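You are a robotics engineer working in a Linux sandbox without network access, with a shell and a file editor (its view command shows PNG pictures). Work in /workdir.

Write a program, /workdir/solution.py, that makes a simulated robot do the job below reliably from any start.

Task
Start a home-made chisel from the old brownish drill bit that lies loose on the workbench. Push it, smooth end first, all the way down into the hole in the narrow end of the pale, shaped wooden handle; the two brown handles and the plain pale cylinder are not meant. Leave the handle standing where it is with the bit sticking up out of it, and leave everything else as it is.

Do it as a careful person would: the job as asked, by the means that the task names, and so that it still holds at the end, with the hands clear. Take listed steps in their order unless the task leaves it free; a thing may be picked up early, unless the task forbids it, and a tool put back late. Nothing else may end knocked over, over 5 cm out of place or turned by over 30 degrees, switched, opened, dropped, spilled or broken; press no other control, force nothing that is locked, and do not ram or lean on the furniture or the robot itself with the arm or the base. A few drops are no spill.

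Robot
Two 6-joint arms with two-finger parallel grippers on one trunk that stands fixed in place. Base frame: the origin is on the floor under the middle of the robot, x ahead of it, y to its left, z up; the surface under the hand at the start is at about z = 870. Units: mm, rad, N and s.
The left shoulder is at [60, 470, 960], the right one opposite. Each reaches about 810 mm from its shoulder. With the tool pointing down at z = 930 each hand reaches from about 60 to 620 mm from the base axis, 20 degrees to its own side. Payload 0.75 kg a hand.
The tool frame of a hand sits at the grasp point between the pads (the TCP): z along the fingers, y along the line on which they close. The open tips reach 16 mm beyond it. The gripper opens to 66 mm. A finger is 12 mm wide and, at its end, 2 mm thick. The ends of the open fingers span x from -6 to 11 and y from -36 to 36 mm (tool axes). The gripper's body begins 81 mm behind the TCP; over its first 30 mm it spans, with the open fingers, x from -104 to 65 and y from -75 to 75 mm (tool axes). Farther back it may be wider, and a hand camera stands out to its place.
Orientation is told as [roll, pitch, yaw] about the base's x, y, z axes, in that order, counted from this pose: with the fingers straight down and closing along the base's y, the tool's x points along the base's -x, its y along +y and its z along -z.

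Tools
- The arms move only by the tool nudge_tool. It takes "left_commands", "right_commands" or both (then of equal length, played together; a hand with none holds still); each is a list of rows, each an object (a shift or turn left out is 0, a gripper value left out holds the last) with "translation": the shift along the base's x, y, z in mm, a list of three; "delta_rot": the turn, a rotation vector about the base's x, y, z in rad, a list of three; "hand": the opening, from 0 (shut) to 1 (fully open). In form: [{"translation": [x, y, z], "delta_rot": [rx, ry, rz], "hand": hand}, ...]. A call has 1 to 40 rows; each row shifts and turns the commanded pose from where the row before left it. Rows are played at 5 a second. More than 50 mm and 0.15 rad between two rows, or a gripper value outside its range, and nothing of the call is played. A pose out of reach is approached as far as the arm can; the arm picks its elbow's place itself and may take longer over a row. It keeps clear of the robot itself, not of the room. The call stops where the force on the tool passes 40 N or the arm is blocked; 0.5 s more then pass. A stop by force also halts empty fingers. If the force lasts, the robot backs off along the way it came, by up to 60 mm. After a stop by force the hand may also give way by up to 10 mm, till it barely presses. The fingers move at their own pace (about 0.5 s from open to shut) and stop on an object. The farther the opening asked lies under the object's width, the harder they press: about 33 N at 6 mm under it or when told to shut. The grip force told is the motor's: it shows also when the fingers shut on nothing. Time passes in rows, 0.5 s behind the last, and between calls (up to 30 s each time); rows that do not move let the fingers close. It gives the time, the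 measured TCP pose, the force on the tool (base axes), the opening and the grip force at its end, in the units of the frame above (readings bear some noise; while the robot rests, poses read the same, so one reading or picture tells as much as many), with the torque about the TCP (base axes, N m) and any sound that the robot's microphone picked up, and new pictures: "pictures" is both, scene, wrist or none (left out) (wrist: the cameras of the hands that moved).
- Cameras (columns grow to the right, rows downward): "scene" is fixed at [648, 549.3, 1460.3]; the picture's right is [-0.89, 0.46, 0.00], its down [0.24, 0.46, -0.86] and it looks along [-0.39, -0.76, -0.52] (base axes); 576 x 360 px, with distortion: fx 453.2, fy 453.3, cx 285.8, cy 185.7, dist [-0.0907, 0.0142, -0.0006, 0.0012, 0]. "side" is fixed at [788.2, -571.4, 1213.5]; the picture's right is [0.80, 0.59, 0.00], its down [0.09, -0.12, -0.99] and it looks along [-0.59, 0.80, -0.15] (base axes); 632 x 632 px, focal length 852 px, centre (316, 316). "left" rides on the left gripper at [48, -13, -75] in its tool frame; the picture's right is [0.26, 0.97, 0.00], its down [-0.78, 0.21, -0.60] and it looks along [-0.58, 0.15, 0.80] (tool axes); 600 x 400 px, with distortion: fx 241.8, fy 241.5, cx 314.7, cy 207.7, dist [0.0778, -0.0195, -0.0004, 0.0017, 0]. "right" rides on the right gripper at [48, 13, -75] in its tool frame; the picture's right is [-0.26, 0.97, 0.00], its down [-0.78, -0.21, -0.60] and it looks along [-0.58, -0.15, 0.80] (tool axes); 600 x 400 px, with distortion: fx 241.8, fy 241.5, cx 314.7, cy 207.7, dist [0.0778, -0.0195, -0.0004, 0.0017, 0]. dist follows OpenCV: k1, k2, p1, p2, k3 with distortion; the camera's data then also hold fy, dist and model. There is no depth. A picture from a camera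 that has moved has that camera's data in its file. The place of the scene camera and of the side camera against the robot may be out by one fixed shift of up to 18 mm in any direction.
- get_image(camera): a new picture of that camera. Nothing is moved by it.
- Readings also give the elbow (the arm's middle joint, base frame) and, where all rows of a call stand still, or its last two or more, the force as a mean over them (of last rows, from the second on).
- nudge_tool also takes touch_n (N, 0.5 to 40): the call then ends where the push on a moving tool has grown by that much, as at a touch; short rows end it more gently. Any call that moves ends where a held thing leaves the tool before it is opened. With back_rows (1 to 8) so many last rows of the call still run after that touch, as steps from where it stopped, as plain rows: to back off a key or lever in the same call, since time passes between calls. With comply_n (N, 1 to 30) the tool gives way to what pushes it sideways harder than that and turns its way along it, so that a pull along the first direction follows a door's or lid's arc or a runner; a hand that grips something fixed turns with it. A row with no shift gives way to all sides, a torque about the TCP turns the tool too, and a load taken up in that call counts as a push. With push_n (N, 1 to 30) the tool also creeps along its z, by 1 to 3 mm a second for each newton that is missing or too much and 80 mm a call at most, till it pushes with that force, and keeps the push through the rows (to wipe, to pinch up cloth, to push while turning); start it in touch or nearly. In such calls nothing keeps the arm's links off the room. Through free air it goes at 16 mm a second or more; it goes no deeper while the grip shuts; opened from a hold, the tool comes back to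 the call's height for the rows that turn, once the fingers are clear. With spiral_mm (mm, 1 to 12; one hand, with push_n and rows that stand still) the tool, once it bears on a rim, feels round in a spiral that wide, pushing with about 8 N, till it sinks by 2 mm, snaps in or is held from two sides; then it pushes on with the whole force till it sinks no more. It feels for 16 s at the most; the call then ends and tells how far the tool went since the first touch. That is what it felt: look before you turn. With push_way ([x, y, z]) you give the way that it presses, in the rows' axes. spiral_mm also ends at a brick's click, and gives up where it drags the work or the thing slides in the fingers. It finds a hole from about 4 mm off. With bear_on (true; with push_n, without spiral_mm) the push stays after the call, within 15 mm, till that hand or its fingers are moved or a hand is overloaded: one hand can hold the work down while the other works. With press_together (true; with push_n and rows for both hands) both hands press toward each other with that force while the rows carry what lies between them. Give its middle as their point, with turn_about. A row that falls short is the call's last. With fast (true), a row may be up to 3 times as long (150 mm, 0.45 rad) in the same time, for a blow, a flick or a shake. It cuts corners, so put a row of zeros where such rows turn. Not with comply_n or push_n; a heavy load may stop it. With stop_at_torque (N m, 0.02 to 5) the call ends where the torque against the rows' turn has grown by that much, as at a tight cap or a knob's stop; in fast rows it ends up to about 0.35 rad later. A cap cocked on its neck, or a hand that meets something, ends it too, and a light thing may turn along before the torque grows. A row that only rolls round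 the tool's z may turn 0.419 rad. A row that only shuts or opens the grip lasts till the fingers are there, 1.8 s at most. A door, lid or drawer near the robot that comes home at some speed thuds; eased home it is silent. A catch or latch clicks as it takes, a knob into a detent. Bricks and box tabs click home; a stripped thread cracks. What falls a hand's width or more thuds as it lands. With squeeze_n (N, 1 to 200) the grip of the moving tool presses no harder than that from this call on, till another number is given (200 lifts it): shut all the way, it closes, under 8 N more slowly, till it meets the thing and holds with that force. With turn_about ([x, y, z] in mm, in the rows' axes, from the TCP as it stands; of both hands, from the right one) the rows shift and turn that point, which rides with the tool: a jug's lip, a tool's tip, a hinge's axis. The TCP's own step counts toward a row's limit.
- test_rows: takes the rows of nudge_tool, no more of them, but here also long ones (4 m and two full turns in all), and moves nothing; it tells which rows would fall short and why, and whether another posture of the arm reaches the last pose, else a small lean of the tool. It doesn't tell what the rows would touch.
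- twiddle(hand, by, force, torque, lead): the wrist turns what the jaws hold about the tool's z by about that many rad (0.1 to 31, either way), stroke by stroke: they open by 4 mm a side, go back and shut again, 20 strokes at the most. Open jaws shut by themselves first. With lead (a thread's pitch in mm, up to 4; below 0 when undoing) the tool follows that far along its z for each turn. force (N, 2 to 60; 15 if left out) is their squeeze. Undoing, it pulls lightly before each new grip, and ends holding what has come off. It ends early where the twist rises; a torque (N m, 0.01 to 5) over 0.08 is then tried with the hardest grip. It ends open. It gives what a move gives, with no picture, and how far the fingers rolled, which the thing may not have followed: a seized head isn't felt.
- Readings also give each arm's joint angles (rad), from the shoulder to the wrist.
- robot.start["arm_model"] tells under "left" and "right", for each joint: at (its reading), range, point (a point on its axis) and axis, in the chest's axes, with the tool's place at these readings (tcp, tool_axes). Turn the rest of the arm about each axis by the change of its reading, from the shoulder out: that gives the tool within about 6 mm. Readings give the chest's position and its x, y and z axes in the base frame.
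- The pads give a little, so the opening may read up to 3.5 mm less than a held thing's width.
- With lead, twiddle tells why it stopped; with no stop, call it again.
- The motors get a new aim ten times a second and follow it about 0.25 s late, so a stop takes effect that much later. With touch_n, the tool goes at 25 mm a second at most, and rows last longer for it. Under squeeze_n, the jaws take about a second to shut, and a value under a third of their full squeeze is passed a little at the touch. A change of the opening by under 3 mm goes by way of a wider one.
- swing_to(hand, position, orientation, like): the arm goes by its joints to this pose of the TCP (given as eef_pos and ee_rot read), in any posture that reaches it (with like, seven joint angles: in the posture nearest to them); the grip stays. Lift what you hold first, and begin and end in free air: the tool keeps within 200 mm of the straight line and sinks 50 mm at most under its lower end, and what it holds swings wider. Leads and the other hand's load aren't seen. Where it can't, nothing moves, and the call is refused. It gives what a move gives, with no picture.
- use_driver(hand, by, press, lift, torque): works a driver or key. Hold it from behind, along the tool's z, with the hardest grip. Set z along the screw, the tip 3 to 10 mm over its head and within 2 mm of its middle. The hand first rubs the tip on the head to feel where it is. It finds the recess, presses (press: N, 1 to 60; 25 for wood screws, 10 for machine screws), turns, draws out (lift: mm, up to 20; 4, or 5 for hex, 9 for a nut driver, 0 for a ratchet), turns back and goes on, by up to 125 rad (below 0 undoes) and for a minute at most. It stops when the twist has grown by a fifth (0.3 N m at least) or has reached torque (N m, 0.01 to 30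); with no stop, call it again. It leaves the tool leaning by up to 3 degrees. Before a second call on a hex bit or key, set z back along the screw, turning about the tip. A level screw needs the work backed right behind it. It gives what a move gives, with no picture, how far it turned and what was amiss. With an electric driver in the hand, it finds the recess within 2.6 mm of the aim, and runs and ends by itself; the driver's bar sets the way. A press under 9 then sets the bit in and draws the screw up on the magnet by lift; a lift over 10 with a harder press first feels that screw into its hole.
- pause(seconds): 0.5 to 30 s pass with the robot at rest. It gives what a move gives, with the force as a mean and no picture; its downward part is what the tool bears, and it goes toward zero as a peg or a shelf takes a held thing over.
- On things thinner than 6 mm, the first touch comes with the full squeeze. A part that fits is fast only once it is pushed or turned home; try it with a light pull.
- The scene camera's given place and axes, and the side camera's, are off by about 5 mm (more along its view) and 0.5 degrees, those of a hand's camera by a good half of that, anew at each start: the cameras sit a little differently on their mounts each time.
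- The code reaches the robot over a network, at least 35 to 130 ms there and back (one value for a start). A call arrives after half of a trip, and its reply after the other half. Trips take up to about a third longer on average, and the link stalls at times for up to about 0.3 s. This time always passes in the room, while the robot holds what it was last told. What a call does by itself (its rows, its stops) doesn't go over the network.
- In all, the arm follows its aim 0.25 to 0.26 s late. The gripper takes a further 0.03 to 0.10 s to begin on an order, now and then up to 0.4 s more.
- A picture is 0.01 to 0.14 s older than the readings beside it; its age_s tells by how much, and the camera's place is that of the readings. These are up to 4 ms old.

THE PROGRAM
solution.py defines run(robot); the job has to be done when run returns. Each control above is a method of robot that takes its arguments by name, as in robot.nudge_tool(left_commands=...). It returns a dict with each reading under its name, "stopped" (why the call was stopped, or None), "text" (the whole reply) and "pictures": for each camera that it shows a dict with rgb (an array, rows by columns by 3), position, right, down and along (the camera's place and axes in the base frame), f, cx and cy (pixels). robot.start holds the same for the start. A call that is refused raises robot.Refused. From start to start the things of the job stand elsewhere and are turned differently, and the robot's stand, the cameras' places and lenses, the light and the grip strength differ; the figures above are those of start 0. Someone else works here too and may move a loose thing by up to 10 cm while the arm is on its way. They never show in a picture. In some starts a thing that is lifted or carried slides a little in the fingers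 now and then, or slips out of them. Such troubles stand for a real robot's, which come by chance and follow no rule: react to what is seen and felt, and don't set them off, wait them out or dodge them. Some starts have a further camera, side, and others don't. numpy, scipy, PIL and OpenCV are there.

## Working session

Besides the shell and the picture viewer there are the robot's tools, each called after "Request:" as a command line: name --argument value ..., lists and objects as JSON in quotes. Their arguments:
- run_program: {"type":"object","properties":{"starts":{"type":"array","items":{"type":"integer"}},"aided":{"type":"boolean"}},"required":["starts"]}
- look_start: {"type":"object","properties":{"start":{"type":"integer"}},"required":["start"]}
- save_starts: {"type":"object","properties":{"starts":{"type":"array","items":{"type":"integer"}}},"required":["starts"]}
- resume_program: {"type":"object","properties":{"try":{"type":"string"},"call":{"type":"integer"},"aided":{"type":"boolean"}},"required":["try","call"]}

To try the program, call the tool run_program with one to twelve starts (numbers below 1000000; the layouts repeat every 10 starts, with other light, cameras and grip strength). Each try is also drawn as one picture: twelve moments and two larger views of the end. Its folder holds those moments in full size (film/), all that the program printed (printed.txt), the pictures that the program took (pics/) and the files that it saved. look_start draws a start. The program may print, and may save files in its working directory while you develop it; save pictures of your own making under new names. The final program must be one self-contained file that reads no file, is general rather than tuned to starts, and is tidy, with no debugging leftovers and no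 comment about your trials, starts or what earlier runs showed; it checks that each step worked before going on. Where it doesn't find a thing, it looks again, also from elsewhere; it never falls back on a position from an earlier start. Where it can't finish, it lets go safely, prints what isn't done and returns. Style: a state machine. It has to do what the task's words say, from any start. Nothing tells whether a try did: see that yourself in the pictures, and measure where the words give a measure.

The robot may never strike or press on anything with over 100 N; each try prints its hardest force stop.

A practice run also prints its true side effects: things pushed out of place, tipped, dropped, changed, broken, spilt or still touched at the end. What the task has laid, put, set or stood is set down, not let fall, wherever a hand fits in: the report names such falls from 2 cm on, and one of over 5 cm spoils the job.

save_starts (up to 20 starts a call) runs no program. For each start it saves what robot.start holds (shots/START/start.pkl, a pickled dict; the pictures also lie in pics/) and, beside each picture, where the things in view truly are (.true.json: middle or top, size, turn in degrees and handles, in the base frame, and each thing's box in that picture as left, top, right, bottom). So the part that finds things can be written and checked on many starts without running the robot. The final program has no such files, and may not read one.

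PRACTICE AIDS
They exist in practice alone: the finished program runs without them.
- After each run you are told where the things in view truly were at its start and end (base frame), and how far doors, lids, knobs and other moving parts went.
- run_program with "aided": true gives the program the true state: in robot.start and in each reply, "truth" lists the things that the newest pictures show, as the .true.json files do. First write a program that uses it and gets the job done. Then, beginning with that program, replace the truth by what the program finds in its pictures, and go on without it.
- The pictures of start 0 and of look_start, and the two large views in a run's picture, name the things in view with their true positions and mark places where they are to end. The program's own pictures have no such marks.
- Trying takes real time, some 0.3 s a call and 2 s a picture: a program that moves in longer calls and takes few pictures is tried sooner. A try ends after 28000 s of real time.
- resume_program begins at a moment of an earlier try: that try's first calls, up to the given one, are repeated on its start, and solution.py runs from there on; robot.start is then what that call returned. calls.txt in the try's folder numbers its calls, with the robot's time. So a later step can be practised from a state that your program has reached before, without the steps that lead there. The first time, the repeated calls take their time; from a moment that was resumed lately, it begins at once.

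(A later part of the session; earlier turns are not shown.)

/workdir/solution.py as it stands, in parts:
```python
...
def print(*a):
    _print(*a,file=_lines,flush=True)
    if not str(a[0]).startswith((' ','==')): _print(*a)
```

```bash
cd /workdir; grep -v "^    bar\|^    handle" runs/014_start0/trace.txt | cut -c1-200
```

```text
== begin t=0.0 cpu=1 [old 371 70 874 y-27 t0] [ash 555 -50 940 y-90 t0]
== survey t=1.8 cpu=1 [old 371 70 874 y-27 t0] [ash 555 -50 940 y-90 t0]
   stock (array([357.9,  59.7, 874. ]), 335) mouths [array([ 573.7,  -58.5, 1010. ])] posts [[549.0, 11.0], [549.0, -151.0], [660.0, -94.0], [549.0, -76.0], [724.0, -73.0], [527.0, 80.0], [240.0, -181
   grasp 1.2 left -7 0 0 20
== approach t=1.8 cpu=8 [old 371 70 874 y-27 t0] [ash 555 -50 940 y-90 t0]
   right t=13.1 travel [ 300. -400. 1150.] err [-5.1 -1.2  5.5] q [ 17.  -9.  81.  -0. 107.  16.] lag [ 5. 20. -1. -3.  4.  4.] F [9.7 4.  9.5]
   left t=15.4 travel [ 345.2   79.5 1056.4] err [-1.3  0.1  0.4] q [-52.  35.  46.  -4.  97. -28.] lag [-1.  5.  4.  0. -0. -2.] F [ 3.1 -5.   8. ]
   stock (array([375.5,  72.5, 874. ]), 334) mouths [array([ 560.7,  -50.5, 1010. ])] posts [[681.0, -46.0], [567.0, -52.0], [570.0, 32.0], [570.0, -130.0], [618.0, -175.0], [527.0, 80.0], [240.0, -18
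   grasp -1.1 left -7 0 0 20
== descend t=15.4 cpu=12 [old 371 70 874 y-27 t0] [ash 555 -50 940 y-90 t0]
   left t=21.4 travel [367.1  76.6 961.3] err [0.8 0.8 2.4] q [-51.  46.  46.  -3.  94. -25.] lag [-2.  2. 19. -1. -0. -5.] F [-13.7  16.   -2.6]
   seen (array([373.2,  70.4, 874. ]), 334, np.float64(115.5), np.float32(14.2))
   left t=23.3 travel [359.9  76.9 916.7] err [ 0.1 -0.1  1.8] q [-51.  46.  54.  -3.  86. -25.] lag [ 2.  7. -5.  6.  5. -4.] F [ 4.5 -4.6  7. ]
   seen (array([372.,  69., 874.]), 334, np.float64(117.0), np.float32(13.0))
== pick t=23.3 cpu=13 [old 371 70 874 y-27 t0] [ash 555 -50 940 y-90 t0]
     press -12.7 [-0.5 -0.2  0. ] F [ 4.4 -4.4  6.4] lag [ 4.  7. -5. -2.  5. -1.]
     press -9.7 [-1.3 -0.5  0.1] F [ 4.1 -4.   5.9] lag [ 2.  6. -2. -2.  3. -5.]
     press -7.4 [-1.1 -0.6  0.1] F [ 3.7 -4.3  6.3] lag [-1.  4. -2. -2.  5. -6.]
     press -4.9 [-1.  -0.8  0.1] F [ 2.3 -4.6  6.3] lag [-3.  4. -4. -2.  6. -5.]
     press -1.5 [-0.3  0.   0. ] F [ 1.5 -3.3  5.3] lag [-4.  3. -2. -1.  5.  1.]
     press 1.3 [ 0.5  0.3 -0. ] F [ 2.5 -3.7  6.5] lag [-4.  3. -3.  1.  6.  0.]
     press 1.7 [ 0.6  0.3 -0.1] F [ 8.  -9.5 16.5] lag [-3.  1. -7.  4. 10. -3.]
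     press 1.6 [ 0.7  0.2 -0.1] F [ 10.2 -12.6  19.6] lag [ -1.  -2. -12.   3.  15.  -6.]
     press 1.7 [ 0.7  0.3 -0.1] F [ 10.7 -12.6  20.9] lag [  1.  -8. -11.   1.  15. -10.]
   gripped 6.1 [-2.4  3.6  1.4] [old 373 73 875 y-27 t3] [ash 555 -50 940 y-90 t0]
   left t=39.8 travel [362.1  73.9 946.5] err [-0.2 -0.1 -3.6] q [-52.  47.  48.  -3.  92. -26.] lag [-2. 48.  8.  1.  2. -0.] F [-3.7  2.9 -9.9]
   left t=42.3 travel [ 354.4   95.6 1076. ] err [-1.6 -0.9  0.1] q [-51.  33.  46.  -3.  97. -25.] lag [-7. 47. 11.  8. -0. -1.] F [ -1.2   0.5 -11.9]
== carry t=42.3 cpu=13 [old 374 85 1066 y-26 t11] [ash 555 -50 940 y-90 t0]
   left t=53.2 travel [ 434.   -10.5 1155.4] err [-1.3 -1.   1.5] q [-67.  34.  72. 111.  54.  65.] lag [ -6.  11. -11. -17.   7.   3.] F [-0.4 -1.9  4.6]
== spot t=53.2 cpu=13 [old 455 -5 1129 y167 t86] [ash 555 -50 940 y-90 t0]
   stations hold -18 ['az 55 [  0  15 115] cost 3.0 sight 38', 'az 50 [-55. -22. 152.] cost 3.7 sight 62']
   right t=57.7 travel [ 445.4 -166.4 1102.1] err [-1.9 -1.3  2.2] q [30.  7. 92. 38. 34. 42.] lag [ -1.   1.  18. -14.   5.   6.] F [-12.9  -8.8  -4.4]
   spot [557.3 -49.8 995.3] [[657.0, -56.0], [549.0, -56.0], [552.0, 19.0], [558.0, -134.0], [702.0, -38.0]]
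   stations hold -20 ['az 53 [  0  15 115] cost 3.0 sight 35', 'az 55 [-45. -22. 127.] cost 3.2 sight 69']
   right t=60.9 travel [ 494.4 -131.8 1062.6] err [-0.6  0.5  3.2] q [32. 19. 84. 39. 28. 43.] lag [ -0.   6.  10. -14.   7.  12.] F [-13.8  -9.8  -3.9]
== hover t=60.9 cpu=15 [old 455 -5 1126 y165 t86] [ash 555 -50 940 y-90 t0]
   left t=63.2 travel [ 545.2  -45.4 1130.4] err [-0.6 -0.7  1. ] q [-56.  52.  46. 112.  39.  68.] lag [-5. 13.  7. -9.  9.  3.] F [-16.3  21.5  -2.3]
    see [554.4 -50.1 999.2] [0.1 2.3] outline 0.97 rim 1.00 hole 0.43 tint 0.13 bright -0.38
   right t=67.7 travel [ 520.4 -140.8 1104.8] err [-2.6  0.1  2.8] q [ 27.  20.  81.  58.  30. 113.] lag [ 4.  1. 20. -2. -4. -6.] F [-13.3  -5.6  -3.1]
    see [549.8 -46.4 994. ] [-0.1  2.7] outline 0.93 rim 1.00 hole 0.33 tint 0.12 bright -0.63
    shank 1.77 prior [-0.2 -0.6 46. ] rough [10.8 12.4 37. ] fit [10.28, 11.81, 37.49] tilt [ 3.3 -0.5] ['1.00/0.97', '1.00/0.98']
    mouth [ 542.1  -61.6 1018.7] along [0.983, -0.013, 0.181] [old 568 -40 1105 y169 t87] [ash 555 -50 940 y-90 t0]
   left t=70.1 travel [ 530.1  -57.2 1121.3] err [ 0.6 -0.1  0.3] q [-58.  54.  47. 118.  43.  63.] lag [  2.  13. -10. -11.  -4.   4.] F [ 4.3 -4.7  6.2]
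== align t=70.1 cpu=17 [old 555 -51 1096 y4 t90] [ash 555 -50 940 y-90 t0]
     sink 16 [-0.4  0.8 20.4] lag [  2.   8.  -7. -15.  -5.  11.]
     sink 16 [-0.1 -0.4 13.5] lag [  1.  12.  -9. -17.  -6.  17.]
    see [549.7 -46.6 993.9] [-0.1  2.7] outline 0.93 rim 1.00 hole 0.30 tint 0.13 bright -0.60
   right t=76.2 travel [ 494.4 -131.8 1062.6] err [-0.4 -2.   1.1] q [32. 19. 85. 39. 28. 42.] lag [-5. 12. -2.  2.  9.  5.] F [5.3 0.9 3.8]
    see [554.6 -49.7 999.1] [0.2 2.2] outline 0.99 rim 1.00 hole 0.40 tint 0.13 bright -0.42
    shank 1.58 prior [-0.1 -0.4 13.5] rough [ 0.9  0.6 11.5] fit [0.58, 0.22, 11.76] tilt [-0.8 -1.5] ['0.11/1.00', '1.00/1.00']
    mouth [ 542.6  -60.7 1020.5] along [0.985, 0.011, 0.173] [old 554 -52 1079 y88 t90] [ash 555 -50 940 y-90 t0]
     sink 6 [-2.2 -2.   3. ] lag [-1. 12.  1. -4. -9.  1.]
     sink 6 [-1.5 -0.3  2.4] lag [ -3.  10.   5.  -7. -11.   6.]
     sink 6 [-0.3  0.4  2.2] lag [-3.  8.  8. -6. -9.  6.]
    see [555.7 -49.3 998. ] [0.4 2.4] outline 0.97 rim 0.83 hole 0.40 tint 0.12 bright -0.42
   right t=83.8 travel [ 520.4 -140.8 1104.8] err [-2.5  1.   3.6] q [ 27.  20.  81.  58.  30. 113.] lag [  5.   3.  14. -11.  -0.   1.] F [-14.1  -6.   -4.3]
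    see [550.  -46.3 993.4] [-0.1  2.9] outline 0.93 rim 0.79 hole 0.54 tint 0.13 bright -0.61
    shank 1.54 prior [-0.3  0.4  2.2] rough [-0.3 -0.1 -0.3] fit [-0.17, -0.29, -0.89] tilt [1.3 2. ] ['1.00/0.95', '1.00/0.95']
    mouth [ 540.7  -62.7 1023.6] along [0.983, -0.031, 0.183] [old 555 -50 1072 y-127 t90] [ash 555 -50 940 y-90 t0]
    see [549.7 -47.  994.3] [-0.2  2.7] outline 0.88 rim 0.79 hole 0.51 tint 0.13 bright -0.60
   right t=89.0 travel [ 494.4 -131.8 1062.6] err [-1.2  0.4  0.2] q [32. 19. 85. 38. 27. 43.] lag [ 3. 17. -2. -8.  0. 17.] F [9.4 2.9 4.5]
    see [555.6 -49.4 998.1] [0.4 2.4] outline 0.92 rim 0.88 hole 0.40 tint 0.13 bright -0.42
    shank 1.53 prior [-0.2 -0.3 -0.9] rough [-0.2 -0.3 -0.9] fit [0.27, -0.22, -1.08] tilt [0.5 1. ] ['1.00/0.95', '1.00/0.95']
    mouth [ 541.4  -61.5 1023.8] along [0.984, -0.01, 0.176] [old 556 -49 1071 y-128 t90] [ash 555 -50 940 y-90 t0]
== enter t=89.0 cpu=20 [old 556 -49 1071 y-128 t90] [ash 555 -50 940 y-90 t0]
     press 1.3 [1.9 1.3 0. ] F [-0.3 -2.7  3.8] lag [  0.   8.   2.  -7. -11.  -3.]
     press 4.6 [2.2 1.6 0. ] F [0.1 1.3 3. ] lag [  2.  14.  -6. -11.  -3.   1.]
     press 7.0 [0.5 0.3 0. ] F [ 3.1 -5.4  5.7] lag [  1.  17. -14. -22.   1.  15.]
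     press 11.0 [-0.9 -1.   0. ] F [ 2.8 -7.4  3.5] lag [  0.  18. -11. -12.   1.  10.]
== seat t=93.0 cpu=20 [old 553 -52 1062 y83 t90] [ash 555 -50 940 y-90 t0]
    see [555.4 -48.9 997.4] [0.2 2.5] outline 0.93 rim 0.75 hole 0.74 tint 0.13 bright -0.41
     press 13.8 [-1.5 -1.4  0. ] F [ 5.  -6.6  4.3] lag [-0. 13. -3. -4. -8.  1.]
     press 14.0 [-1.5 -0.5  0. ] F [ 3.5 -4.9  6.3] lag [ -1.   6.   1.   2. -10.  -2.]
     press 17.2 [0.1 0.8 0. ] F [ 2.9 -4.   5.7] lag [  1.   2.   9.   7. -14.  -9.]
     press 28.5 [2.2 1.5 0. ] F [-12.5  21.9   1.2] lag [ 2. 14.  9.  1. -4. -1.]
     press 25.6 [0.5 0.4 0. ] F [ 2.5 -2.5  5.7] lag [ 2. 12. -3. -8. -2.  3.]
     press 27.9 [-0.3  0.2  0. ] F [ 3.  -5.   4.1] lag [ 2. 14. -2.  3.  5. -8.]
     press 29.9 [0.2 0.5 0. ] F [-0.8  2.9  3.1] lag [ 1. 13. -5. -3.  7.  0.]
   depth 29.868186721260827 [old 554 -50 1043 y38 t90] [ash 555 -50 940 y-90 t0]
== missed t=99.2 cpu=21 [old 554 -50 1043 y38 t90] [ash 555 -50 940 y-90 t0]
   left t=101.1 travel [ 529.6  -56.6 1118.5] err [  0.9  -1.4 -10.3] q [-58.  54.  48. 117.  43.  62.] lag [-0. 55. 19. -0. -1. -7.] F [ -1.    1.5 -10. ]
== align t=101.1 cpu=21 [old 555 -52 1082 y142 t89] [ash 555 -50 940 y-90 t0]
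    see [554.8 -49.8 998.9] [0.2 2.3] outline 0.96 rim 1.00 hole 0.40 tint 0.13 bright -0.42
   right t=105.5 travel [ 520.4 -140.8 1104.8] err [-2.4  0.3  3.2] q [ 27.  20.  81.  58.  30. 114.] lag [  5.   1.  16. -14.  -3.   6.] F [-15.5  -6.4  -4.9]
    see [550.3 -45.3 992.9] [-0.  3.] outline 0.92 rim 1.00 hole 0.30 tint 0.12 bright -0.64
    shank 1.64 prior [-0.1 -0.2  9.5] rough [ 0.4  0.3 15. ] fit [-0.16, -0.63, 14.89] tilt [ 0.  -1.3] ['1.00/1.00', '0.56/1.00']
    mouth [ 542.7  -60.  1018.4] along [0.986, 0.009, 0.165] [old 555 -52 1086 y158 t89] [ash 555 -50 940 y-90 t0]
     sink 6 [-0.1 -2.8 18. ] lag [ -1.  14.  -1.  -6. -10.   3.]
     sink 6 [-0.  -0.6 12.3] lag [ -0.  10.  -2.  -1. -12.  -8.]
     sink 6 [0.2 1.5 6.8] lag [  1.   7.   4.   1.  -8. -11.]
     sink 6 [0.7 1.9 2.4] lag [ 2.  9. 10.  2. -3. -9.]
     sink 6 [0.2 0.9 1.8] lag [ 2.  9. 10. -6. -3.  0.]
    see [549.8 -46.6 994.2] [-0.2  2.7] outline 0.90 rim 0.79 hole 0.65 tint 0.13 bright -0.59
   right t=115.2 travel [ 494.4 -131.8 1062.6] err [-1.3 -1.2  0. ] q [32. 19. 85. 39. 27. 42.] lag [-1. 12.  5.  4. -1.  1.] F [4.1 1.4 2.5]
    see [554.9 -49.6 998.4] [0.2 2.3] outline 0.95 rim 0.79 hole 0.68 tint 0.13 bright -0.41
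    shank 1.45 prior [0.2 0.9 1.8] rough [-0.3 -0.1 -0.2] fit [-0.37, -0.28, -0.85] tilt [1.  1.2] ['1.00/0.97', '1.00/0.95']
    mouth [ 542.2  -60.7 1021.1] along [0.985, -0.019, 0.17] [old 555 -50 1067 y-141 t90] [ash 555 -50 940 y-90 t0]
== enter t=115.2 cpu=23 [old 555 -50 1067 y-141 t90] [ash 555 -50 940 y-90 t0]
     sink 2.5 [-0.1 -1.  -0. ] lag [  3.   8.  10.  -1.  -5. -13.]
     sink 2.5 [ 0.6  0.2 -3.7] lag [ 2. 15.  9. -0. -3. -6.]
     sink 2.5 [ 0.2 -0.3 -3.6] lag [  1.  18.   0. -11.  -5.  11.]
     press 5.4 [-0.7 -1.5  0. ] F [ 5.7 -7.1  4.5] lag [ 1. 18. -3. -7. -9. -0.]
     press 6.4 [-0.4 -0.2  0. ] F [ 3.1 -0.9  3.6] lag [  0.  16.  -4.  -6. -10.  -3.]
     press 8.2 [-0.3  0.2  0. ] F [-5.9 11.1  2.3] lag [-1. 16. -6. -8. -6.  1.]
     press 7.8 [-0.6 -0.4  0. ] F [ 1.8 -3.   5. ] lag [ -2.  15. -12.  -8.  -3.   7.]
     press 13.2 [-0.6  0.4  0. ] F [ 3.2 -6.4  5.4] lag [-2. 14. -0.  5. -1. -7.]
== seat t=122.4 cpu=23 [old 554 -49 1056 y77 t90] [ash 555 -50 940 y-90 t0]
    see [555.7 -49.1 998.2] [0.4 2.4] outline 0.95 rim 0.79 hole 0.56 tint 0.13 bright -0.41
     press 15.9 [-0.  1.  0.] F [-8.2 13.8  3.7] lag [-1.  8.  5. -2. -4. -2.]
     press 16.0 [-0.  1.  0.] F [-6.8 11.7  4.6] lag [-1.  2.  5. -9. -6.  7.]
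     press 16.1 [-0.2  0.5  0. ] F [-5.2  7.8  6.4] lag [-1. -1.  6. -4. -4.  8.]
     press 28.0 [ 1.1 -1.3  0. ] F [-3.7  5.   3.4] lag [ 1. 13.  6.  4. -4. -5.]
     press 28.3 [1.2 0.5 0. ] F [0.  1.4 5.4] lag [ 1. 15. -6. -8. -2.  3.]
     press 30.9 [ 0.5 -0.   0. ] F [ 2.6 -5.8  4.2] lag [  1.  16. -10. -11.  -3.   6.]
     press 33.4 [-0. -0.  0.] F [ 3.9 -5.5  5.7] lag [  2.  13.  -8. -13.  -8.  10.]
     press 35.3 [-0.   0.3  0. ] F [ 3.2 -3.1  6.2] lag [  2.  10.  -6. -13. -10.   4.]
     press 40.1 [-0.1 -0.4  0. ] F [ 3.9 -2.8  5.4] lag [ 2. 15. -7. -7. -5.  1.]
     press 41.5 [-0.5  0.1  0. ] F [ 4.9 -4.2  4.5] lag [ 2. 13. -4. -0. -3. -2.]
     press 44.3 [-0.3 -0.   0. ] F [-0.9  4.4  5.1] lag [ 1. 12. -3.  2. -2. -1.]
     press 44.3 [-0.3  0.1  0. ] F [ 1.9 -3.4  6.3] lag [ 1.  7. -2.  1. -5. -2.]
     press 44.4 [-0.5  0.2  0. ] F [ 3.3 -4.6  5.9] lag [ 1.  3. -2.  5. -3. -8.]
     press 44.4 [-0.9  0.2  0. ] F [-4.6  9.8  7.4] lag [-0. -1. -0.  9.  2. -2.]
   depth 44.269570705951196 [old 554 -49 1025 y56 t90] [ash 555 -50 940 y-90 t0]
== release t=134.6 cpu=23 [old 554 -49 1025 y56 t90] [ash 555 -50 940 y-90 t0]
   left t=141.5 travel [ 464.4  -34.2 1069.9] err [ 0.7 -0.6 -6.3] q [-63.  46.  71. 124.  55.  51.] lag [ 2. 55. -4. -5. -5.  3.] F [ 11.6 -20.4  -6.1]
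== check t=141.5 cpu=23 [old 555 -48 1025 y-78 t90] [ash 555 -50 940 y-90 t0]
    see [555.4 -49.3 998.5] [0.4 2.4] outline 0.93 rim 0.75 hole 0.50 tint 0.13 bright -0.29
    stands 0.59
   right t=144.0 travel [ 457.7 -178.7 1120. ] err [-1.2 -0.2  3.1] q [29.  7. 88. 33. 36. 47.] lag [  6.  40.  -8. -12.  -1.  10.] F [15.1  8.5  2.3]
   left t=146.1 travel [ 400.   -11.1 1120. ] err [-0.6  0.5 -3.3] q [-70.  34.  81. 117.  59.  57.] lag [-1. 50. -3. -3.  3. -0.] F [  9.2 -18.6  -3.2]
Done: the bit is seated in the pale handle.
```

```bash
cd /workdir; for s in 7 4; do echo ---- $s; cat runs/014_start$s/trace.txt | grep -v "^    handle" | cut -c1-200 | head -42; done
```

```text
---- 7
== begin t=0.0 cpu=1 [old 360 6 874 y24 t0] [ash 605 -50 940 y-90 t0]
== survey t=1.6 cpu=1 [old 360 6 874 y24 t0] [ash 605 -50 940 y-90 t0]
    bar [350.4  31.  874. ] 25 len 115.5 w 10.0 own -1.08 0.30 rough 0.215 0.029 ground -0.04 around 0.13 [0.03, 0.03]
    bar [620.9 201.6 874. ] 86 len 129.5 w 22.0 own -1.24 0.34 rough 0.229 0.062 ground -0.18 around 0.95 [0.2, 0.46]
    bar [350.5  31.1 874. ] 25 len 116.0 w 10.0 own -1.08 0.30 rough 0.214 0.029 ground -0.04 around 0.13 [0.03, 0.03]
    bar [619.3 -36.4 874. ] 85 len 168.5 w 18.5 own -0.39 0.20 rough 0.009 0.039 ground -0.71 around 0.39 [10.28, -0.75]
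    bar [616.9 111.7 874. ] 84 len 92.0 w 20.5 own -0.61 0.26 rough 0.016 0.066 ground -0.20 around 0.32 [0.3, -0.06]
    bar [319.2 -10.7 874. ] 26 len 65.0 w 7.0 own -0.80 0.24 rough 0.164 0.134 ground 0.03 around 0.03 [-0.09, 0.81]
    bar [ 689.2 -272.8  874. ] 3 len 59.0 w 11.5 own -0.76 -0.11 rough 0.068 0.064 ground -1.13 around 0.40 [-0.67, -0.54]
    bar [319.2 -10.7 874. ] 26 len 65.0 w 7.0 own -0.80 0.24 rough 0.164 0.134 ground 0.03 around 0.03 [-0.09, 0.81]
    bar [624.7  37.1 874. ] 15 len 138.0 w 16.0 own -0.29 0.13 rough 0.014 0.006 ground -0.72 around 0.65 [-2.34, 0.47]
    bar [668.6  49.4 874. ] 18 len 200.0 w 19.5 own -0.48 0.17 rough 0.012 0.010 ground -0.53 around 0.48 []
    bar [183.2 316.7 874. ] 92 len 190.0 w 6.5 own -0.72 0.31 rough 0.012 0.011 ground -0.72 around 0.16 []
    bar [372.6   5.  874. ] 25 len 116.0 w 10.0 own -0.55 0.17 rough 0.213 0.020 ground -0.04 around 0.05 [-0.18, 0.05]
    bar [513.1 -94.3 874. ] 134 len 143.5 w 19.0 own -0.63 -0.06 rough 0.011 0.030 ground -1.57 around 0.37 [0.62, -0.37]
    bar [183.5 305.8 874. ] 92 len 167.5 w 6.5 own -0.72 0.31 rough 0.011 0.009 ground -0.73 around 0.15 [1.1, 0.98]
    bar [183.3 313.5 874. ] 92 len 191.5 w 6.5 own -0.72 0.31 rough 0.011 0.010 ground -0.72 around 0.15 []
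    bar [372.6   5.  874. ] 25 len 116.0 w 10.0 own -0.55 0.17 rough 0.213 0.020 ground -0.04 around 0.05 [-0.18, 0.05]
    bar [352.1 -10.8 874. ] 26 len 121.0 w 7.5 own -0.78 0.19 rough 0.235 0.018 ground -0.02 around 0.09 [0.18, 0.1]
    bar [ 621.3 -102.5  874. ] 91 len 200.0 w 12.5 own -0.58 0.09 rough 0.008 0.006 ground -0.78 around 0.46 []
    bar [352.1 -10.8 874. ] 26 len 120.5 w 8.0 own -0.78 0.19 rough 0.234 0.018 ground -0.02 around 0.09 [0.15, 0.1]
    bar [ 621.6 -144.   874. ] 92 len 190.0 w 17.5 own -0.60 0.11 rough 0.010 0.006 ground -0.71 around 0.39 []
    bar [619.  -62.3 874. ] 92 len 183.5 w 13.0 own -0.45 0.08 rough 0.006 0.006 ground -0.87 around 0.53 [1.13, -1.24]
    bar [ 672.8 -243.9  874. ] -0 len 81.0 w 12.5 own -0.40 -0.05 rough 0.029 0.048 ground -1.16 around 0.22 [0.74, 10.19]
   stock (array([352.1, -10.8, 874. ]), 26) mouths [array([ 601.6,  -78.3, 1010. ]), array([ 595.7,  -59.1, 1010. ]), array([ 594.6,  -47.4, 1010. ])] posts [[722.0, -64.0], [611.0, -157.0], [599.0, -
   grasp 3.1 right -7 0.12 -0.15 20
== approach t=1.6 cpu=8 [old 360 6 874 y24 t0] [ash 605 -50 940 y-90 t0]
   left t=12.7 travel [ 300.  400. 1150.] err [-5.2  1.1  5.1] q [-16.  -8.  80.   0. 107. -16.] lag [-6. 22. -1.  2.  6. -2.] F [ 9.6 -4.7  9.4]
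   right t=15.1 travel [ 348.9  -56.5 1052.4] err [-0.8 -0.7 -0.8] q [51. 36. 46. 11. 91. 35.] lag [ 2.  6.  5. -5.  1. -1.] F [3.4 6.  7.3]
    bar [348.2  -1.5 874. ] 26 len 113.0 w 8.5 own -0.79 0.21 rough 0.203 0.018 ground 0.01 around 0.04 [-0.08, -0.02]
    bar [348.1  -1.5 874. ] 26 len 113.0 w 8.5 own -0.79 0.21 rough 0.203 0.018 ground 0.01 around 0.04 [-0.08, -0.02]
    bar [753.9 273.9 874. ] 36 len 66.0 w 14.0 own -0.75 0.35 rough 0.035 0.014 ground -0.96 around 0.14 [0.07, 0.13]
    bar [ 480.4 -157.3  874. ] 139 len 72.0 w 14.5 own -0.47 -0.03 rough 0.009 0.034 ground -1.47 around 0.26 [0.62, -0.04]
    bar [348.1  -1.5 874. ] 26 len 113.0 w 8.5 own -0.79 0.21 rough 0.202 0.018 ground 0.01 around 0.04 [-0.08, -0.02]
    bar [429. 133. 874.] 57 len 59.5 w 13.5 own -0.60 -0.13 rough 0.055 0.010 ground -1.51 around 0.09 [-0.23, 0.61]
    bar [350.7  31.  874. ] 25 len 115.5 w 10.0 own -1.09 0.29 rough 0.213 0.026 ground -0.04 around 0.11 [0.03, 0.01]
    bar [620.9 204.6 874. ] 85 len 123.0 w 22.0 own -1.30 0.37 rough 0.243 0.066 ground -0.20 around 1.00 [0.47, 0.43]
    bar [350.5  30.9 874. ] 25 len 115.5 w 10.0 own -1.09 0.29 rough 0.214 0.027 ground -0.04 around 0.11 [0.04, 0.02]
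    bar [350.8  31.1 874. ] 25 len 115.5 w 10.0 own -1.09 0.29 rough 0.213 0.026 ground -0.04 around 0.11 [0.02, 0.01]
    bar [255.4 183.5 874. ] 92 len 76.5 w 8.0 own -0.46 -0.01 rough 0.056 0.022 ground -1.31 around 0.68 [-1.66, 0.58]
   stock (array([348.2,  -1.5, 874. ]), 26) mouths [array([ 600.8,  -51.1, 1010. ]), array([ 597.4,  -69.2, 1010. ])] posts [[597.0, 29.0], [594.0, -52.0], [651.0, -49.0], [600.0, -130.0], [660.0, 50.
   grasp 3.8 right -7 0.22 0 8
---- 4
== begin t=0.0 cpu=1 [old 359 91 874 y118 t0] [ash 555 0 940 y-90 t0]
== survey t=1.7 cpu=1 [old 359 91 874 y118 t0] [ash 555 0 940 y-90 t0]
    bar [359.1  88.7 874. ] 117 len 117.0 w 9.5 own -0.90 0.22 rough 0.127 0.018 ground 0.01 around 0.07 [-0.04, 0.0]
    bar [573.7  14.5 874. ] 90 len 146.5 w 11.5 own -0.63 0.12 rough 0.023 0.008 ground -0.63 around 0.27 [0.2, -0.44]
    bar [ 682.2 -269.2  874. ] 1 len 148.5 w 12.0 own -0.62 -0.12 rough 0.021 0.024 ground -1.06 around 0.19 [-0.42, 0.13]
    bar [ 575.6 -122.3  874. ] 90 len 89.0 w 10.5 own -0.66 0.22 rough 0.046 0.019 ground -0.46 around 0.15 [0.94, 0.35]
    bar [ 682.  -269.2  874. ] 181 len 148.5 w 12.0 own -0.62 -0.12 rough 0.024 0.021 ground -1.06 around 0.19 [0.13, -0.41]
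    bar [359.2  88.6 874. ] 117 len 117.0 w 9.5 own -0.90 0.22 rough 0.127 0.017 ground 0.01 around 0.07 [-0.04, 0.0]
    bar [643.4  53.7 874. ] 20 len 192.5 w 15.5 own -0.48 0.14 rough 0.012 0.013 ground -0.66 around 0.50 []
    bar [360.   67.4 874. ] 116 len 78.5 w 12.5 own -0.43 0.14 rough 0.151 0.019 ground -0.01 around 0.04 [0.98, -0.08]
    bar [654.7  58.  874. ] 20 len 192.0 w 16.5 own -0.50 0.17 rough 0.010 0.024 ground -0.64 around 0.47 []
    bar [629.7  49.6 874. ] 19 len 179.0 w 14.5 own -0.39 0.12 rough 0.013 0.005 ground -0.74 around 0.57 [-1.66, 0.7]
    bar [ 660.9 -287.4  874. ] 178 len 51.0 w 10.5 own -0.83 -0.11 rough 0.056 0.068 ground -1.11 around 0.21 [-0.32, -0.36]
    bar [746.9 -59.9 874. ] 3 len 189.5 w 11.5 own -0.25 0.12 rough 0.006 0.003 ground -0.28 around 0.15 [0.07, 0.8]
    bar [367.7  78.4 874. ] 119 len 107.5 w 10.0 own -0.58 0.18 rough 0.219 0.019 ground 0.00 around 0.05 [1.64, 0.02]
    bar [188.4 283.8 874. ] 91 len 188.0 w 5.5 own -0.63 0.24 rough 0.014 0.011 ground -0.75 around 0.26 [1.03, 0.78]
    bar [499.3 -54.6 874. ] 136 len 139.0 w 20.0 own -0.67 -0.07 rough 0.012 0.023 ground -1.31 around 0.45 [0.83, -0.22]
    bar [188.2 287.3 874. ] 91 len 200.0 w 5.0 own -0.62 0.24 rough 0.014 0.011 ground -0.76 around 0.27 []
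    bar [771.9 -50.8 874. ] 165 len 170.5 w 10.0 own -0.30 0.01 rough 0.005 0.010 ground -0.19 around 0.10 [0.64, 0.2]
    bar [ 712.5 -292.7  874. ] -1 len 53.0 w 13.5 own -0.66 -0.11 rough 0.008 0.015 ground -1.10 around 0.24 [0.48, 0.79]
    bar [583.1 256.  874. ] 77 len 90.0 w 8.0 own -0.90 0.16 rough 0.022 0.011 ground -0.21 around 0.27 [0.75, 1.17]
    bar [561.7 128.9 874. ] 81 len 87.0 w 8.5 own -0.74 0.17 rough 0.027 0.012 ground -0.41 around 0.37 [-0.37, 0.96]
    bar [362.1 105.6 874. ] 117 len 120.0 w 11.0 own -0.53 0.15 rough 0.255 0.031 ground 0.01 around 0.05 [-0.01, -0.06]
    bar [583.2 256.3 874. ] 77 len 90.5 w 8.0 own -0.90 0.17 rough 0.023 0.013 ground -0.21 around 0.27 [0.73, 1.17]
    bar [561.6 128.7 874. ] 81 len 87.0 w 8.5 own -0.74 0.17 rough 0.027 0.011 ground -0.41 around 0.36 [-0.36, 0.96]
    bar [604.2 215.2 874. ] 79 len 117.5 w 15.5 own -0.36 0.15 rough 0.008 0.032 ground -0.49 around 0.51 [0.93, -0.81]
   stock (array([362.1, 105.6, 874. ]), 117) mouths [array([ 559.3,    4.7, 1010. ]), array([ 568.5,  -36.2, 1010. ]), array([ 570.5,  -11.9, 1010. ])] posts [[567.0, 88.0], [681.0, -8.0], [567.0, -74
   grasp 0.7 left -7 0.12 0 20
== approach t=1.7 cpu=7 [old 359 91 874 y118 t0] [ash 555 0 940 y-90 t0]
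   right t=12.0 travel [ 300. -400. 1150.] err [-3.4 -0.9  4.8] q [ 16.  -8.  80.  -0. 107.  16.] lag [ 4. 27. -5. -2.  4.  4.] F [11.4  4.8 10.7]
   left t=16.9 travel [ 380.3  117.6 1054.3] err [-0.3  0.3 -0.1] q [ -44.   32.   52.   -9.   92. -162.] lag [ 0. 10. -3.  2.  5.  7.] F [0.  0.1 5.2]
    bar [369.2  80.4 874. ] 117 len 114.0 w 9.0 own -0.84 0.22 rough 0.189 0.020 ground -0.02 around 0.05 [6.14, -0.03]
    bar [424.7 315.4 874. ] 73 len 183.5 w 21.5 own -0.80 0.04 rough 0.019 0.015 ground -1.51 around 0.55 [-0.3, 0.69]
    bar [369.1  80.5 874. ] 117 len 114.0 w 9.0 own -0.84 0.22 rough 0.190 0.020 ground -0.02 around 0.05 [6.14, -0.03]
    bar [369.2  80.4 874. ] 117 len 114.0 w 9.0 own -0.84 0.22 rough 0.189 0.020 ground -0.02 around 0.05 [6.14, -0.03]
    bar [419.6 296.6 874. ] 73 len 144.5 w 21.0 own -0.83 0.04 rough 0.037 0.012 ground -1.51 around 0.57 [-0.29, 0.77]
    bar [182.9 335.  874. ] 46 len 82.5 w 7.5 own -1.07 0.01 rough 0.051 0.068 ground -1.31 around 0.26 [-0.13, -0.63]
    bar [359.1  89.  874. ] 117 len 117.0 w 10.5 own -0.90 0.22 rough 0.126 0.017 ground 0.00 around 0.09 [-0.05, 0.01]
    bar [ 325.4 -185.9  874. ] 35 len 89.0 w 7.5 own -1.04 -0.05 rough 0.038 0.060 ground -1.50 around 0.13 [0.96, -0.09]
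    bar [ 682.  -269.2  874. ] 1 len 148.0 w 11.0 own -0.61 -0.13 rough 0.027 0.026 ground -1.13 around 0.17 [-0.61, 0.02]
    bar [573.6  14.5 874. ] 90 len 147.5 w 12.5 own -0.63 0.12 rough 0.023 0.008 ground -0.63 around 0.26 [0.21, -0.4]
    bar [ 681.9 -269.2  874. ] 1 len 148.0 w 11.0 own -0.61 -0.13 rough 0.027 0.026 ground -1.13 around 0.17 [-0.61, 0.02]
```

```bash
cd /workdir; for s in 7 4; do echo ---- $s; cat runs/014_start$s/trace.txt | grep -v "^    handle\|^    bar" | cut -c1-170 | sed -n 6,32p; done; grep -A5 "travel" runs/014_start4/trace.txt | grep "bar \[3[5-7]" | cut -c1-170| head -20; ls runs/014_start4/pics | head -30
```

```text
---- 7
   left t=12.7 travel [ 300.  400. 1150.] err [-5.2  1.1  5.1] q [-16.  -8.  80.   0. 107. -16.] lag [-6. 22. -1.  2.  6. -2.] F [ 9.6 -4.7  9.4]
   right t=15.1 travel [ 348.9  -56.5 1052.4] err [-0.8 -0.7 -0.8] q [51. 36. 46. 11. 91. 35.] lag [ 2.  6.  5. -5.  1. -1.] F [3.4 6.  7.3]
   stock (array([348.2,  -1.5, 874. ]), 26) mouths [array([ 600.8,  -51.1, 1010. ]), array([ 597.4,  -69.2, 1010. ])] posts [[597.0, 29.0], [594.0, -52.0], [651.0, -49.0]
   grasp 3.8 right -7 0.22 0 8
== approach t=15.1 cpu=11 [old 360 6 874 y24 t0] [ash 605 -50 940 y-90 t0]
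   right t=19.3 travel [ 361.8  -54.7 1048.7] err [-0.2 -0.4  0.8] q [48. 37. 46. 16. 89. 24.] lag [ 0.  9.  5. -2.  6.  2.] F [-4.9 -5.1 -1.4]
   stock (array([349.9,  -1.5, 874. ]), 25) mouths [array([ 603.5,  -51.7, 1010. ]), array([ 599.1,  -69.5, 1010. ])] posts [[603.0, 29.0], [597.0, -55.0], [666.0, 53.0],
   grasp 1.6 right -7 0.22 0 8
== descend t=19.3 cpu=15 [old 360 6 874 y24 t0] [ash 605 -50 940 y-90 t0]
   right t=24.8 travel [357.6 -21.9 959. ] err [ 2.2 -0.3  2.3] q [51. 47. 45. 14. 84. 24.] lag [-3.  8.  9. -1.  4. -0.] F [-12.  -15.7  -2.1]
   seen (array([354.6,  -1.8, 874. ]), 25, np.float64(114.5), np.float32(10.4))
   right t=26.6 travel [355.5 -12.1 915.6] err [1.  0.1 2.1] q [52. 52. 45. 15. 81. 24.] lag [-3.  5. 10. -4. -0. -1.] F [-6.5 -9.3  2. ]
   seen None
== approach t=26.6 cpu=15 [old 360 6 874 y24 t0] [ash 605 -50 940 y-90 t0]
   right t=29.6 travel [ 366.7  -56.4 1048.4] err [-1.3  1.2  1.3] q [48. 37. 46. 16. 88. 23.] lag [ 5. 47.  8. -5. -0.  1.] F [ -3.   -2.6 -10. ]
   stock (array([350.4,  -1.1, 874. ]), 25) mouths [array([ 603.3,  -52.1, 1010. ]), array([ 599.6,  -68.7, 1010. ])] posts [[606.0, 29.0], [597.0, -55.0], [666.0, 56.0],
   grasp 1.5 right -7 0.22 0 8
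== descend t=29.6 cpu=19 [old 360 6 874 y24 t0] [ash 605 -50 940 y-90 t0]
   right t=35.2 travel [358.1 -21.5 959. ] err [2.2 0.9 1.9] q [51. 48. 44. 14. 85. 25.] lag [-1. 15. -2. -1.  9. -0.] F [-15.9 -20.1  -6.2]
   seen (array([354.6,  -1.8, 874. ]), 25, np.float64(115.0), np.float32(10.8))
   right t=37.0 travel [355.6 -12.1 915.6] err [ 0.5 -0.3  0.4] q [52. 52. 45. 14. 82. 24.] lag [-2. 11. -8. -6.  8.  3.] F [1.9 1.5 5.6]
   seen None
== approach t=37.0 cpu=19 [old 360 6 874 y24 t0] [ash 605 -50 940 y-90 t0]
   right t=39.9 travel [ 366.8  -56.4 1048.4] err [-0.6  0.1  1.7] q [47. 37. 46. 16. 88. 23.] lag [ 2. 47.  7. -5.  4.  2.] F [-2.1 -0.7 -9.4]
   stock (array([349.9,  -1.5, 874. ]), 25) mouths [array([ 603.4,  -51.6, 1010. ]), array([ 599.1,  -69.3, 1010. ])] posts [[603.0, 29.0], [597.0, -55.0], [666.0, 56.0],
   grasp 1.6 right -7 0.22 0 8
== descend t=39.9 cpu=23 [old 360 6 874 y24 t0] [ash 605 -50 940 y-90 t0]
---- 4
   right t=12.0 travel [ 300. -400. 1150.] err [-3.4 -0.9  4.8] q [ 16.  -8.  80.  -0. 107.  16.] lag [ 4. 27. -5. -2.  4.  4.] F [11.4  4.8 10.7]
   left t=16.9 travel [ 380.3  117.6 1054.3] err [-0.3  0.3 -0.1] q [ -44.   32.   52.   -9.   92. -162.] lag [ 0. 10. -3.  2.  5.  7.] F [0.  0.1 5.2]
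== withdraw t=16.9 cpu=10 [old 359 91 874 y118 t0] [ash 555 0 940 y-90 t0]
   left t=21.0 travel [ 383.8  129.4 1123.1] err [-0.4  0.5  1.3] q [ -42.   34.   34.  -10.  107. -163.] lag [  1.   2.  24.   1. -12.   7.] F [-17.6  15.  -14.3]
   left t=27.4 travel [ 300.  400. 1150.] err [-5.9  4.1  4.6] q [-16.  -9.  81.   1. 107. -16.] lag [-1. 17.  5.  3. -0.  0.] F [ 9.3 -5.   9.3]
== survey t=27.4 cpu=11 [old 359 91 874 y118 t0] [ash 555 0 940 y-90 t0]
   stock (array([362.2, 105.4, 874. ]), 117) mouths [array([ 559.2,    4.4, 1010. ])] posts [[567.0, 87.0], [681.0, -9.0], [567.0, -75.0], [555.0, 0.0], [237.0, -154.0], 
   grasp -1.3 left -7 0.12 0 20
== approach t=27.4 cpu=14 [old 359 91 874 y118 t0] [ash 555 0 940 y-90 t0]
   left t=37.4 travel [ 380.5  117.4 1054.3] err [1.  0.7 1.2] q [ -44.   32.   52.   -9.   91. -162.] lag [ 6.  7. 16.  4.  0.  3.] F [-12.8  12.6  -6.4]
== withdraw t=37.4 cpu=17 [old 359 91 874 y118 t0] [ash 555 0 940 y-90 t0]
   left t=41.5 travel [ 384.8  129.9 1124.4] err [-1.  -1.9  0.5] q [ -43.   35.   34.   -9.  106. -164.] lag [ -7.   7.  18.   7. -12.  -0.] F [-17.2  14.  -14. ]
   left t=47.9 travel [ 300.  400. 1150.] err [-4.6  2.1  4.1] q [-16.  -8.  81.   0. 107. -16.] lag [-4. 25. -0. -0. -1. -4.] F [ 9.  -4.6  8.8]
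== survey t=47.9 cpu=17 [old 359 91 874 y118 t0] [ash 555 0 940 y-90 t0]
   stock (array([362.1, 105.6, 874. ]), 117) mouths [array([ 559.3,    5.1, 1010. ])] posts [[567.0, 88.0], [681.0, -8.0], [567.0, -74.0], [555.0, -11.0], [237.0, -154.0]
   grasp -1.3 left -7 0.12 0 20
== approach t=47.9 cpu=21 [old 359 91 874 y118 t0] [ash 555 0 940 y-90 t0]
   left t=58.0 travel [ 380.4  117.6 1054.3] err [-0.8 -2.4  1. ] q [ -44.   32.   52.   -9.   91. -162.] lag [-2.  9. 13.  6. -2.  2.] F [-12.4  12.6  -6.6]
== withdraw t=58.0 cpu=24 [old 359 91 874 y118 t0] [ash 555 0 940 y-90 t0]
   left t=62.6 travel [ 382.8  127.  1124.2] err [-2.2 -1.6  2.7] q [ -43.   35.   33.   -9.  107. -164.] lag [-7. 10.  6.  4.  1. -0.] F [-16.8  15.4 -15.2]
   left t=69.2 travel [ 300.  400. 1150.] err [-4.  -0.5  4.8] q [-17.  -8.  80.   0. 107. -17.] lag [-15.  27.  -4.   1.   0. -13.] F [10.3 -4.   9.4]
== survey t=69.2 cpu=24 [old 359 91 874 y118 t0] [ash 555 0 940 y-90 t0]
   stock (array([362.2, 105.4, 874. ]), 117) mouths [array([ 559.2,    4.5, 1010. ])] posts [[567.0, 88.0], [681.0, -8.0], [567.0, -77.0], [561.0, 20.0], [237.0, -154.0],
   grasp -1.3 left -7 0.12 0 20
== approach t=69.2 cpu=29 [old 359 91 874 y118 t0] [ash 555 0 940 y-90 t0]
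   left t=80.7 travel [ 380.5  117.4 1054.3] err [-0.7 -3.1  3. ] q [ -44.   32.   51.   -9.   92. -163.] lag [-2. 15. -3.  3. 12. -3.] F [-11.8  14.   -7.1]
== withdraw t=80.7 cpu=32 [old 359 91 874 y118 t0] [ash 555 0 940 y-90 t0]
    bar [369.2  80.4 874. ] 117 len 114.0 w 9.0 own -0.84 0.22 rough 0.189 0.020 ground -0.02 around 0.05 [6.14, -0.03]
    bar [369.1  80.5 874. ] 117 len 114.0 w 9.0 own -0.84 0.22 rough 0.190 0.020 ground -0.02 around 0.05 [6.14, -0.03]
    bar [369.2  80.4 874. ] 117 len 114.0 w 9.0 own -0.84 0.22 rough 0.189 0.020 ground -0.02 around 0.05 [6.14, -0.03]
    bar [359.1  89.  874. ] 117 len 117.0 w 10.0 own -0.91 0.22 rough 0.128 0.018 ground 0.02 around 0.07 [-0.04, 0.0]
    bar [369.3  79.6 874. ] 117 len 115.0 w 8.5 own -0.84 0.22 rough 0.187 0.021 ground -0.03 around 0.05 [5.49, -0.03]
    bar [369.2  79.7 874. ] 117 len 115.0 w 8.5 own -0.84 0.22 rough 0.188 0.021 ground -0.03 around 0.05 [5.32, -0.03]
    bar [369.3  79.6 874. ] 117 len 115.0 w 8.5 own -0.84 0.22 rough 0.187 0.021 ground -0.03 around 0.05 [5.46, -0.03]
    bar [359.2  88.8 874. ] 117 len 117.0 w 10.0 own -0.91 0.22 rough 0.126 0.019 ground 0.02 around 0.07 [-0.04, 0.01]
    bar [369.   79.9 874. ] 117 len 115.0 w 9.0 own -0.84 0.21 rough 0.188 0.031 ground -0.03 around 0.05 [4.39, -0.04]
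    bar [369.   79.9 874. ] 117 len 115.0 w 8.5 own -0.84 0.21 rough 0.188 0.031 ground -0.03 around 0.05 [4.4, -0.04]
    bar [369.   79.9 874. ] 117 len 115.0 w 9.0 own -0.84 0.21 rough 0.188 0.031 ground -0.03 around 0.05 [4.39, -0.04]
    bar [359.2  88.8 874. ] 117 len 117.0 w 9.5 own -0.91 0.22 rough 0.126 0.019 ground 0.02 around 0.07 [-0.04, 0.01]
    bar [369.4  79.3 874. ] 118 len 114.5 w 8.5 own -0.84 0.22 rough 0.195 0.030 ground -0.03 around 0.05 [3.96, -0.04]
    bar [369.3  79.5 874. ] 118 len 115.0 w 8.5 own -0.84 0.22 rough 0.196 0.030 ground -0.03 around 0.05 [4.04, -0.04]
    bar [369.4  79.3 874. ] 118 len 114.5 w 8.5 own -0.84 0.22 rough 0.195 0.030 ground -0.03 around 0.05 [3.97, -0.04]
    bar [359.2  88.8 874. ] 117 len 117.0 w 9.5 own -0.91 0.22 rough 0.129 0.018 ground 0.02 around 0.07 [-0.04, 0.01]
    bar [369.3  79.8 874. ] 117 len 115.0 w 9.0 own -0.85 0.22 rough 0.188 0.026 ground -0.03 around 0.05 [5.87, -0.05]
    bar [369.2  80.  874. ] 117 len 115.0 w 9.0 own -0.85 0.22 rough 0.189 0.026 ground -0.03 around 0.05 [5.75, -0.05]
    bar [369.2  79.9 874. ] 117 len 115.0 w 9.0 own -0.85 0.22 rough 0.189 0.026 ground -0.03 around 0.05 [5.83, -0.05]
    bar [359.1  89.  874. ] 117 len 117.0 w 10.0 own -0.91 0.22 rough 0.129 0.017 ground 0.02 around 0.07 [-0.04, 0.0]
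000_left.json
000_left.png
000_right.json
000_right.png
000_scene.json
000_scene.png
000_side.json
000_side.png
006_left.json
006_left.png
007_scene.json
007_scene.png
011_scene.json
011_scene.png
012_side.json
012_side.png
015_left.json
015_left.png
016_scene.json
016_scene.png
020_scene.json
020_scene.png
021_side.json
021_side.png
024_left.json
024_left.png
025_scene.json
025_scene.png
029_scene.json
029_scene.png
```

```bash
cd /workdir; ls runs/014_start7/pics | grep png | head -14 | tr '\n' ' '; python3 - <<'E'
import cv2,numpy as np,glob
a=[cv2.imread('runs/014_start4/pics/006_left.png')]
f=sorted(glob.glob('runs/014_start7/pics/*_right.png'))[2:5]; print(f)
a+=[cv2.imread(x) for x in f]
cv2.imwrite('view/a.png',np.vstack([np.hstack(a[:2]),np.hstack(a[2:])]))
E
grep -B8 -m1 "seen None" runs/014_start7/trace.txt | cut -c1-170
```

```text
000_left.png 000_right.png 000_scene.png 000_side.png 006_right.png 007_scene.png 009_right.png 010_scene.png 012_right.png 015_right.png 017_right.png 018_scene.png 020_right.png 023_right.png ['runs/014_start7/pics/009_right.png', 'runs/014_start7/pics/012_right.png', 'runs/014_start7/pics/015_right.png']
   seen (array([354.6,  -1.8, 874. ]), 25, np.float64(114.5), np.float32(10.4))
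   right t=26.6 travel [355.5 -12.1 915.6] err [1.  0.1 2.1] q [52. 52. 45. 15. 81. 24.] lag [-3.  5. 10. -4. -0. -1.] F [-6.5 -9.3  2. ]
    bar [356.8  -2.  874. ] 25 len 116.0 w 9.0 own -0.81 0.26 rough 0.237 0.026 ground -0.05 around 0.13 [2.06, 0.13]
    bar [356.7  -2.  874. ] 25 len 116.0 w 9.0 own -0.81 0.26 rough 0.236 0.026 ground -0.05 around 0.13 [2.18, 0.13]
    bar [356.7  -2.  874. ] 25 len 116.0 w 9.0 own -0.81 0.26 rough 0.236 0.026 ground -0.05 around 0.13 [2.19, 0.13]
    bar [394.6 -57.2 874. ] 167 len 65.5 w 23.5 own -0.96 -0.06 rough 0.024 0.094 ground -0.51 around 0.84 [1.04, -0.58]
    bar [394.5 -57.2 874. ] 167 len 65.0 w 24.0 own -0.95 -0.06 rough 0.024 0.090 ground -0.52 around 0.84 [1.04, -0.59]
    bar [350.2  65.  874. ] 56 len 72.5 w 10.0 own -0.07 -0.02 rough 0.043 0.038 ground -1.32 around 1.34 [-19.64, 4.49]
   seen None
```

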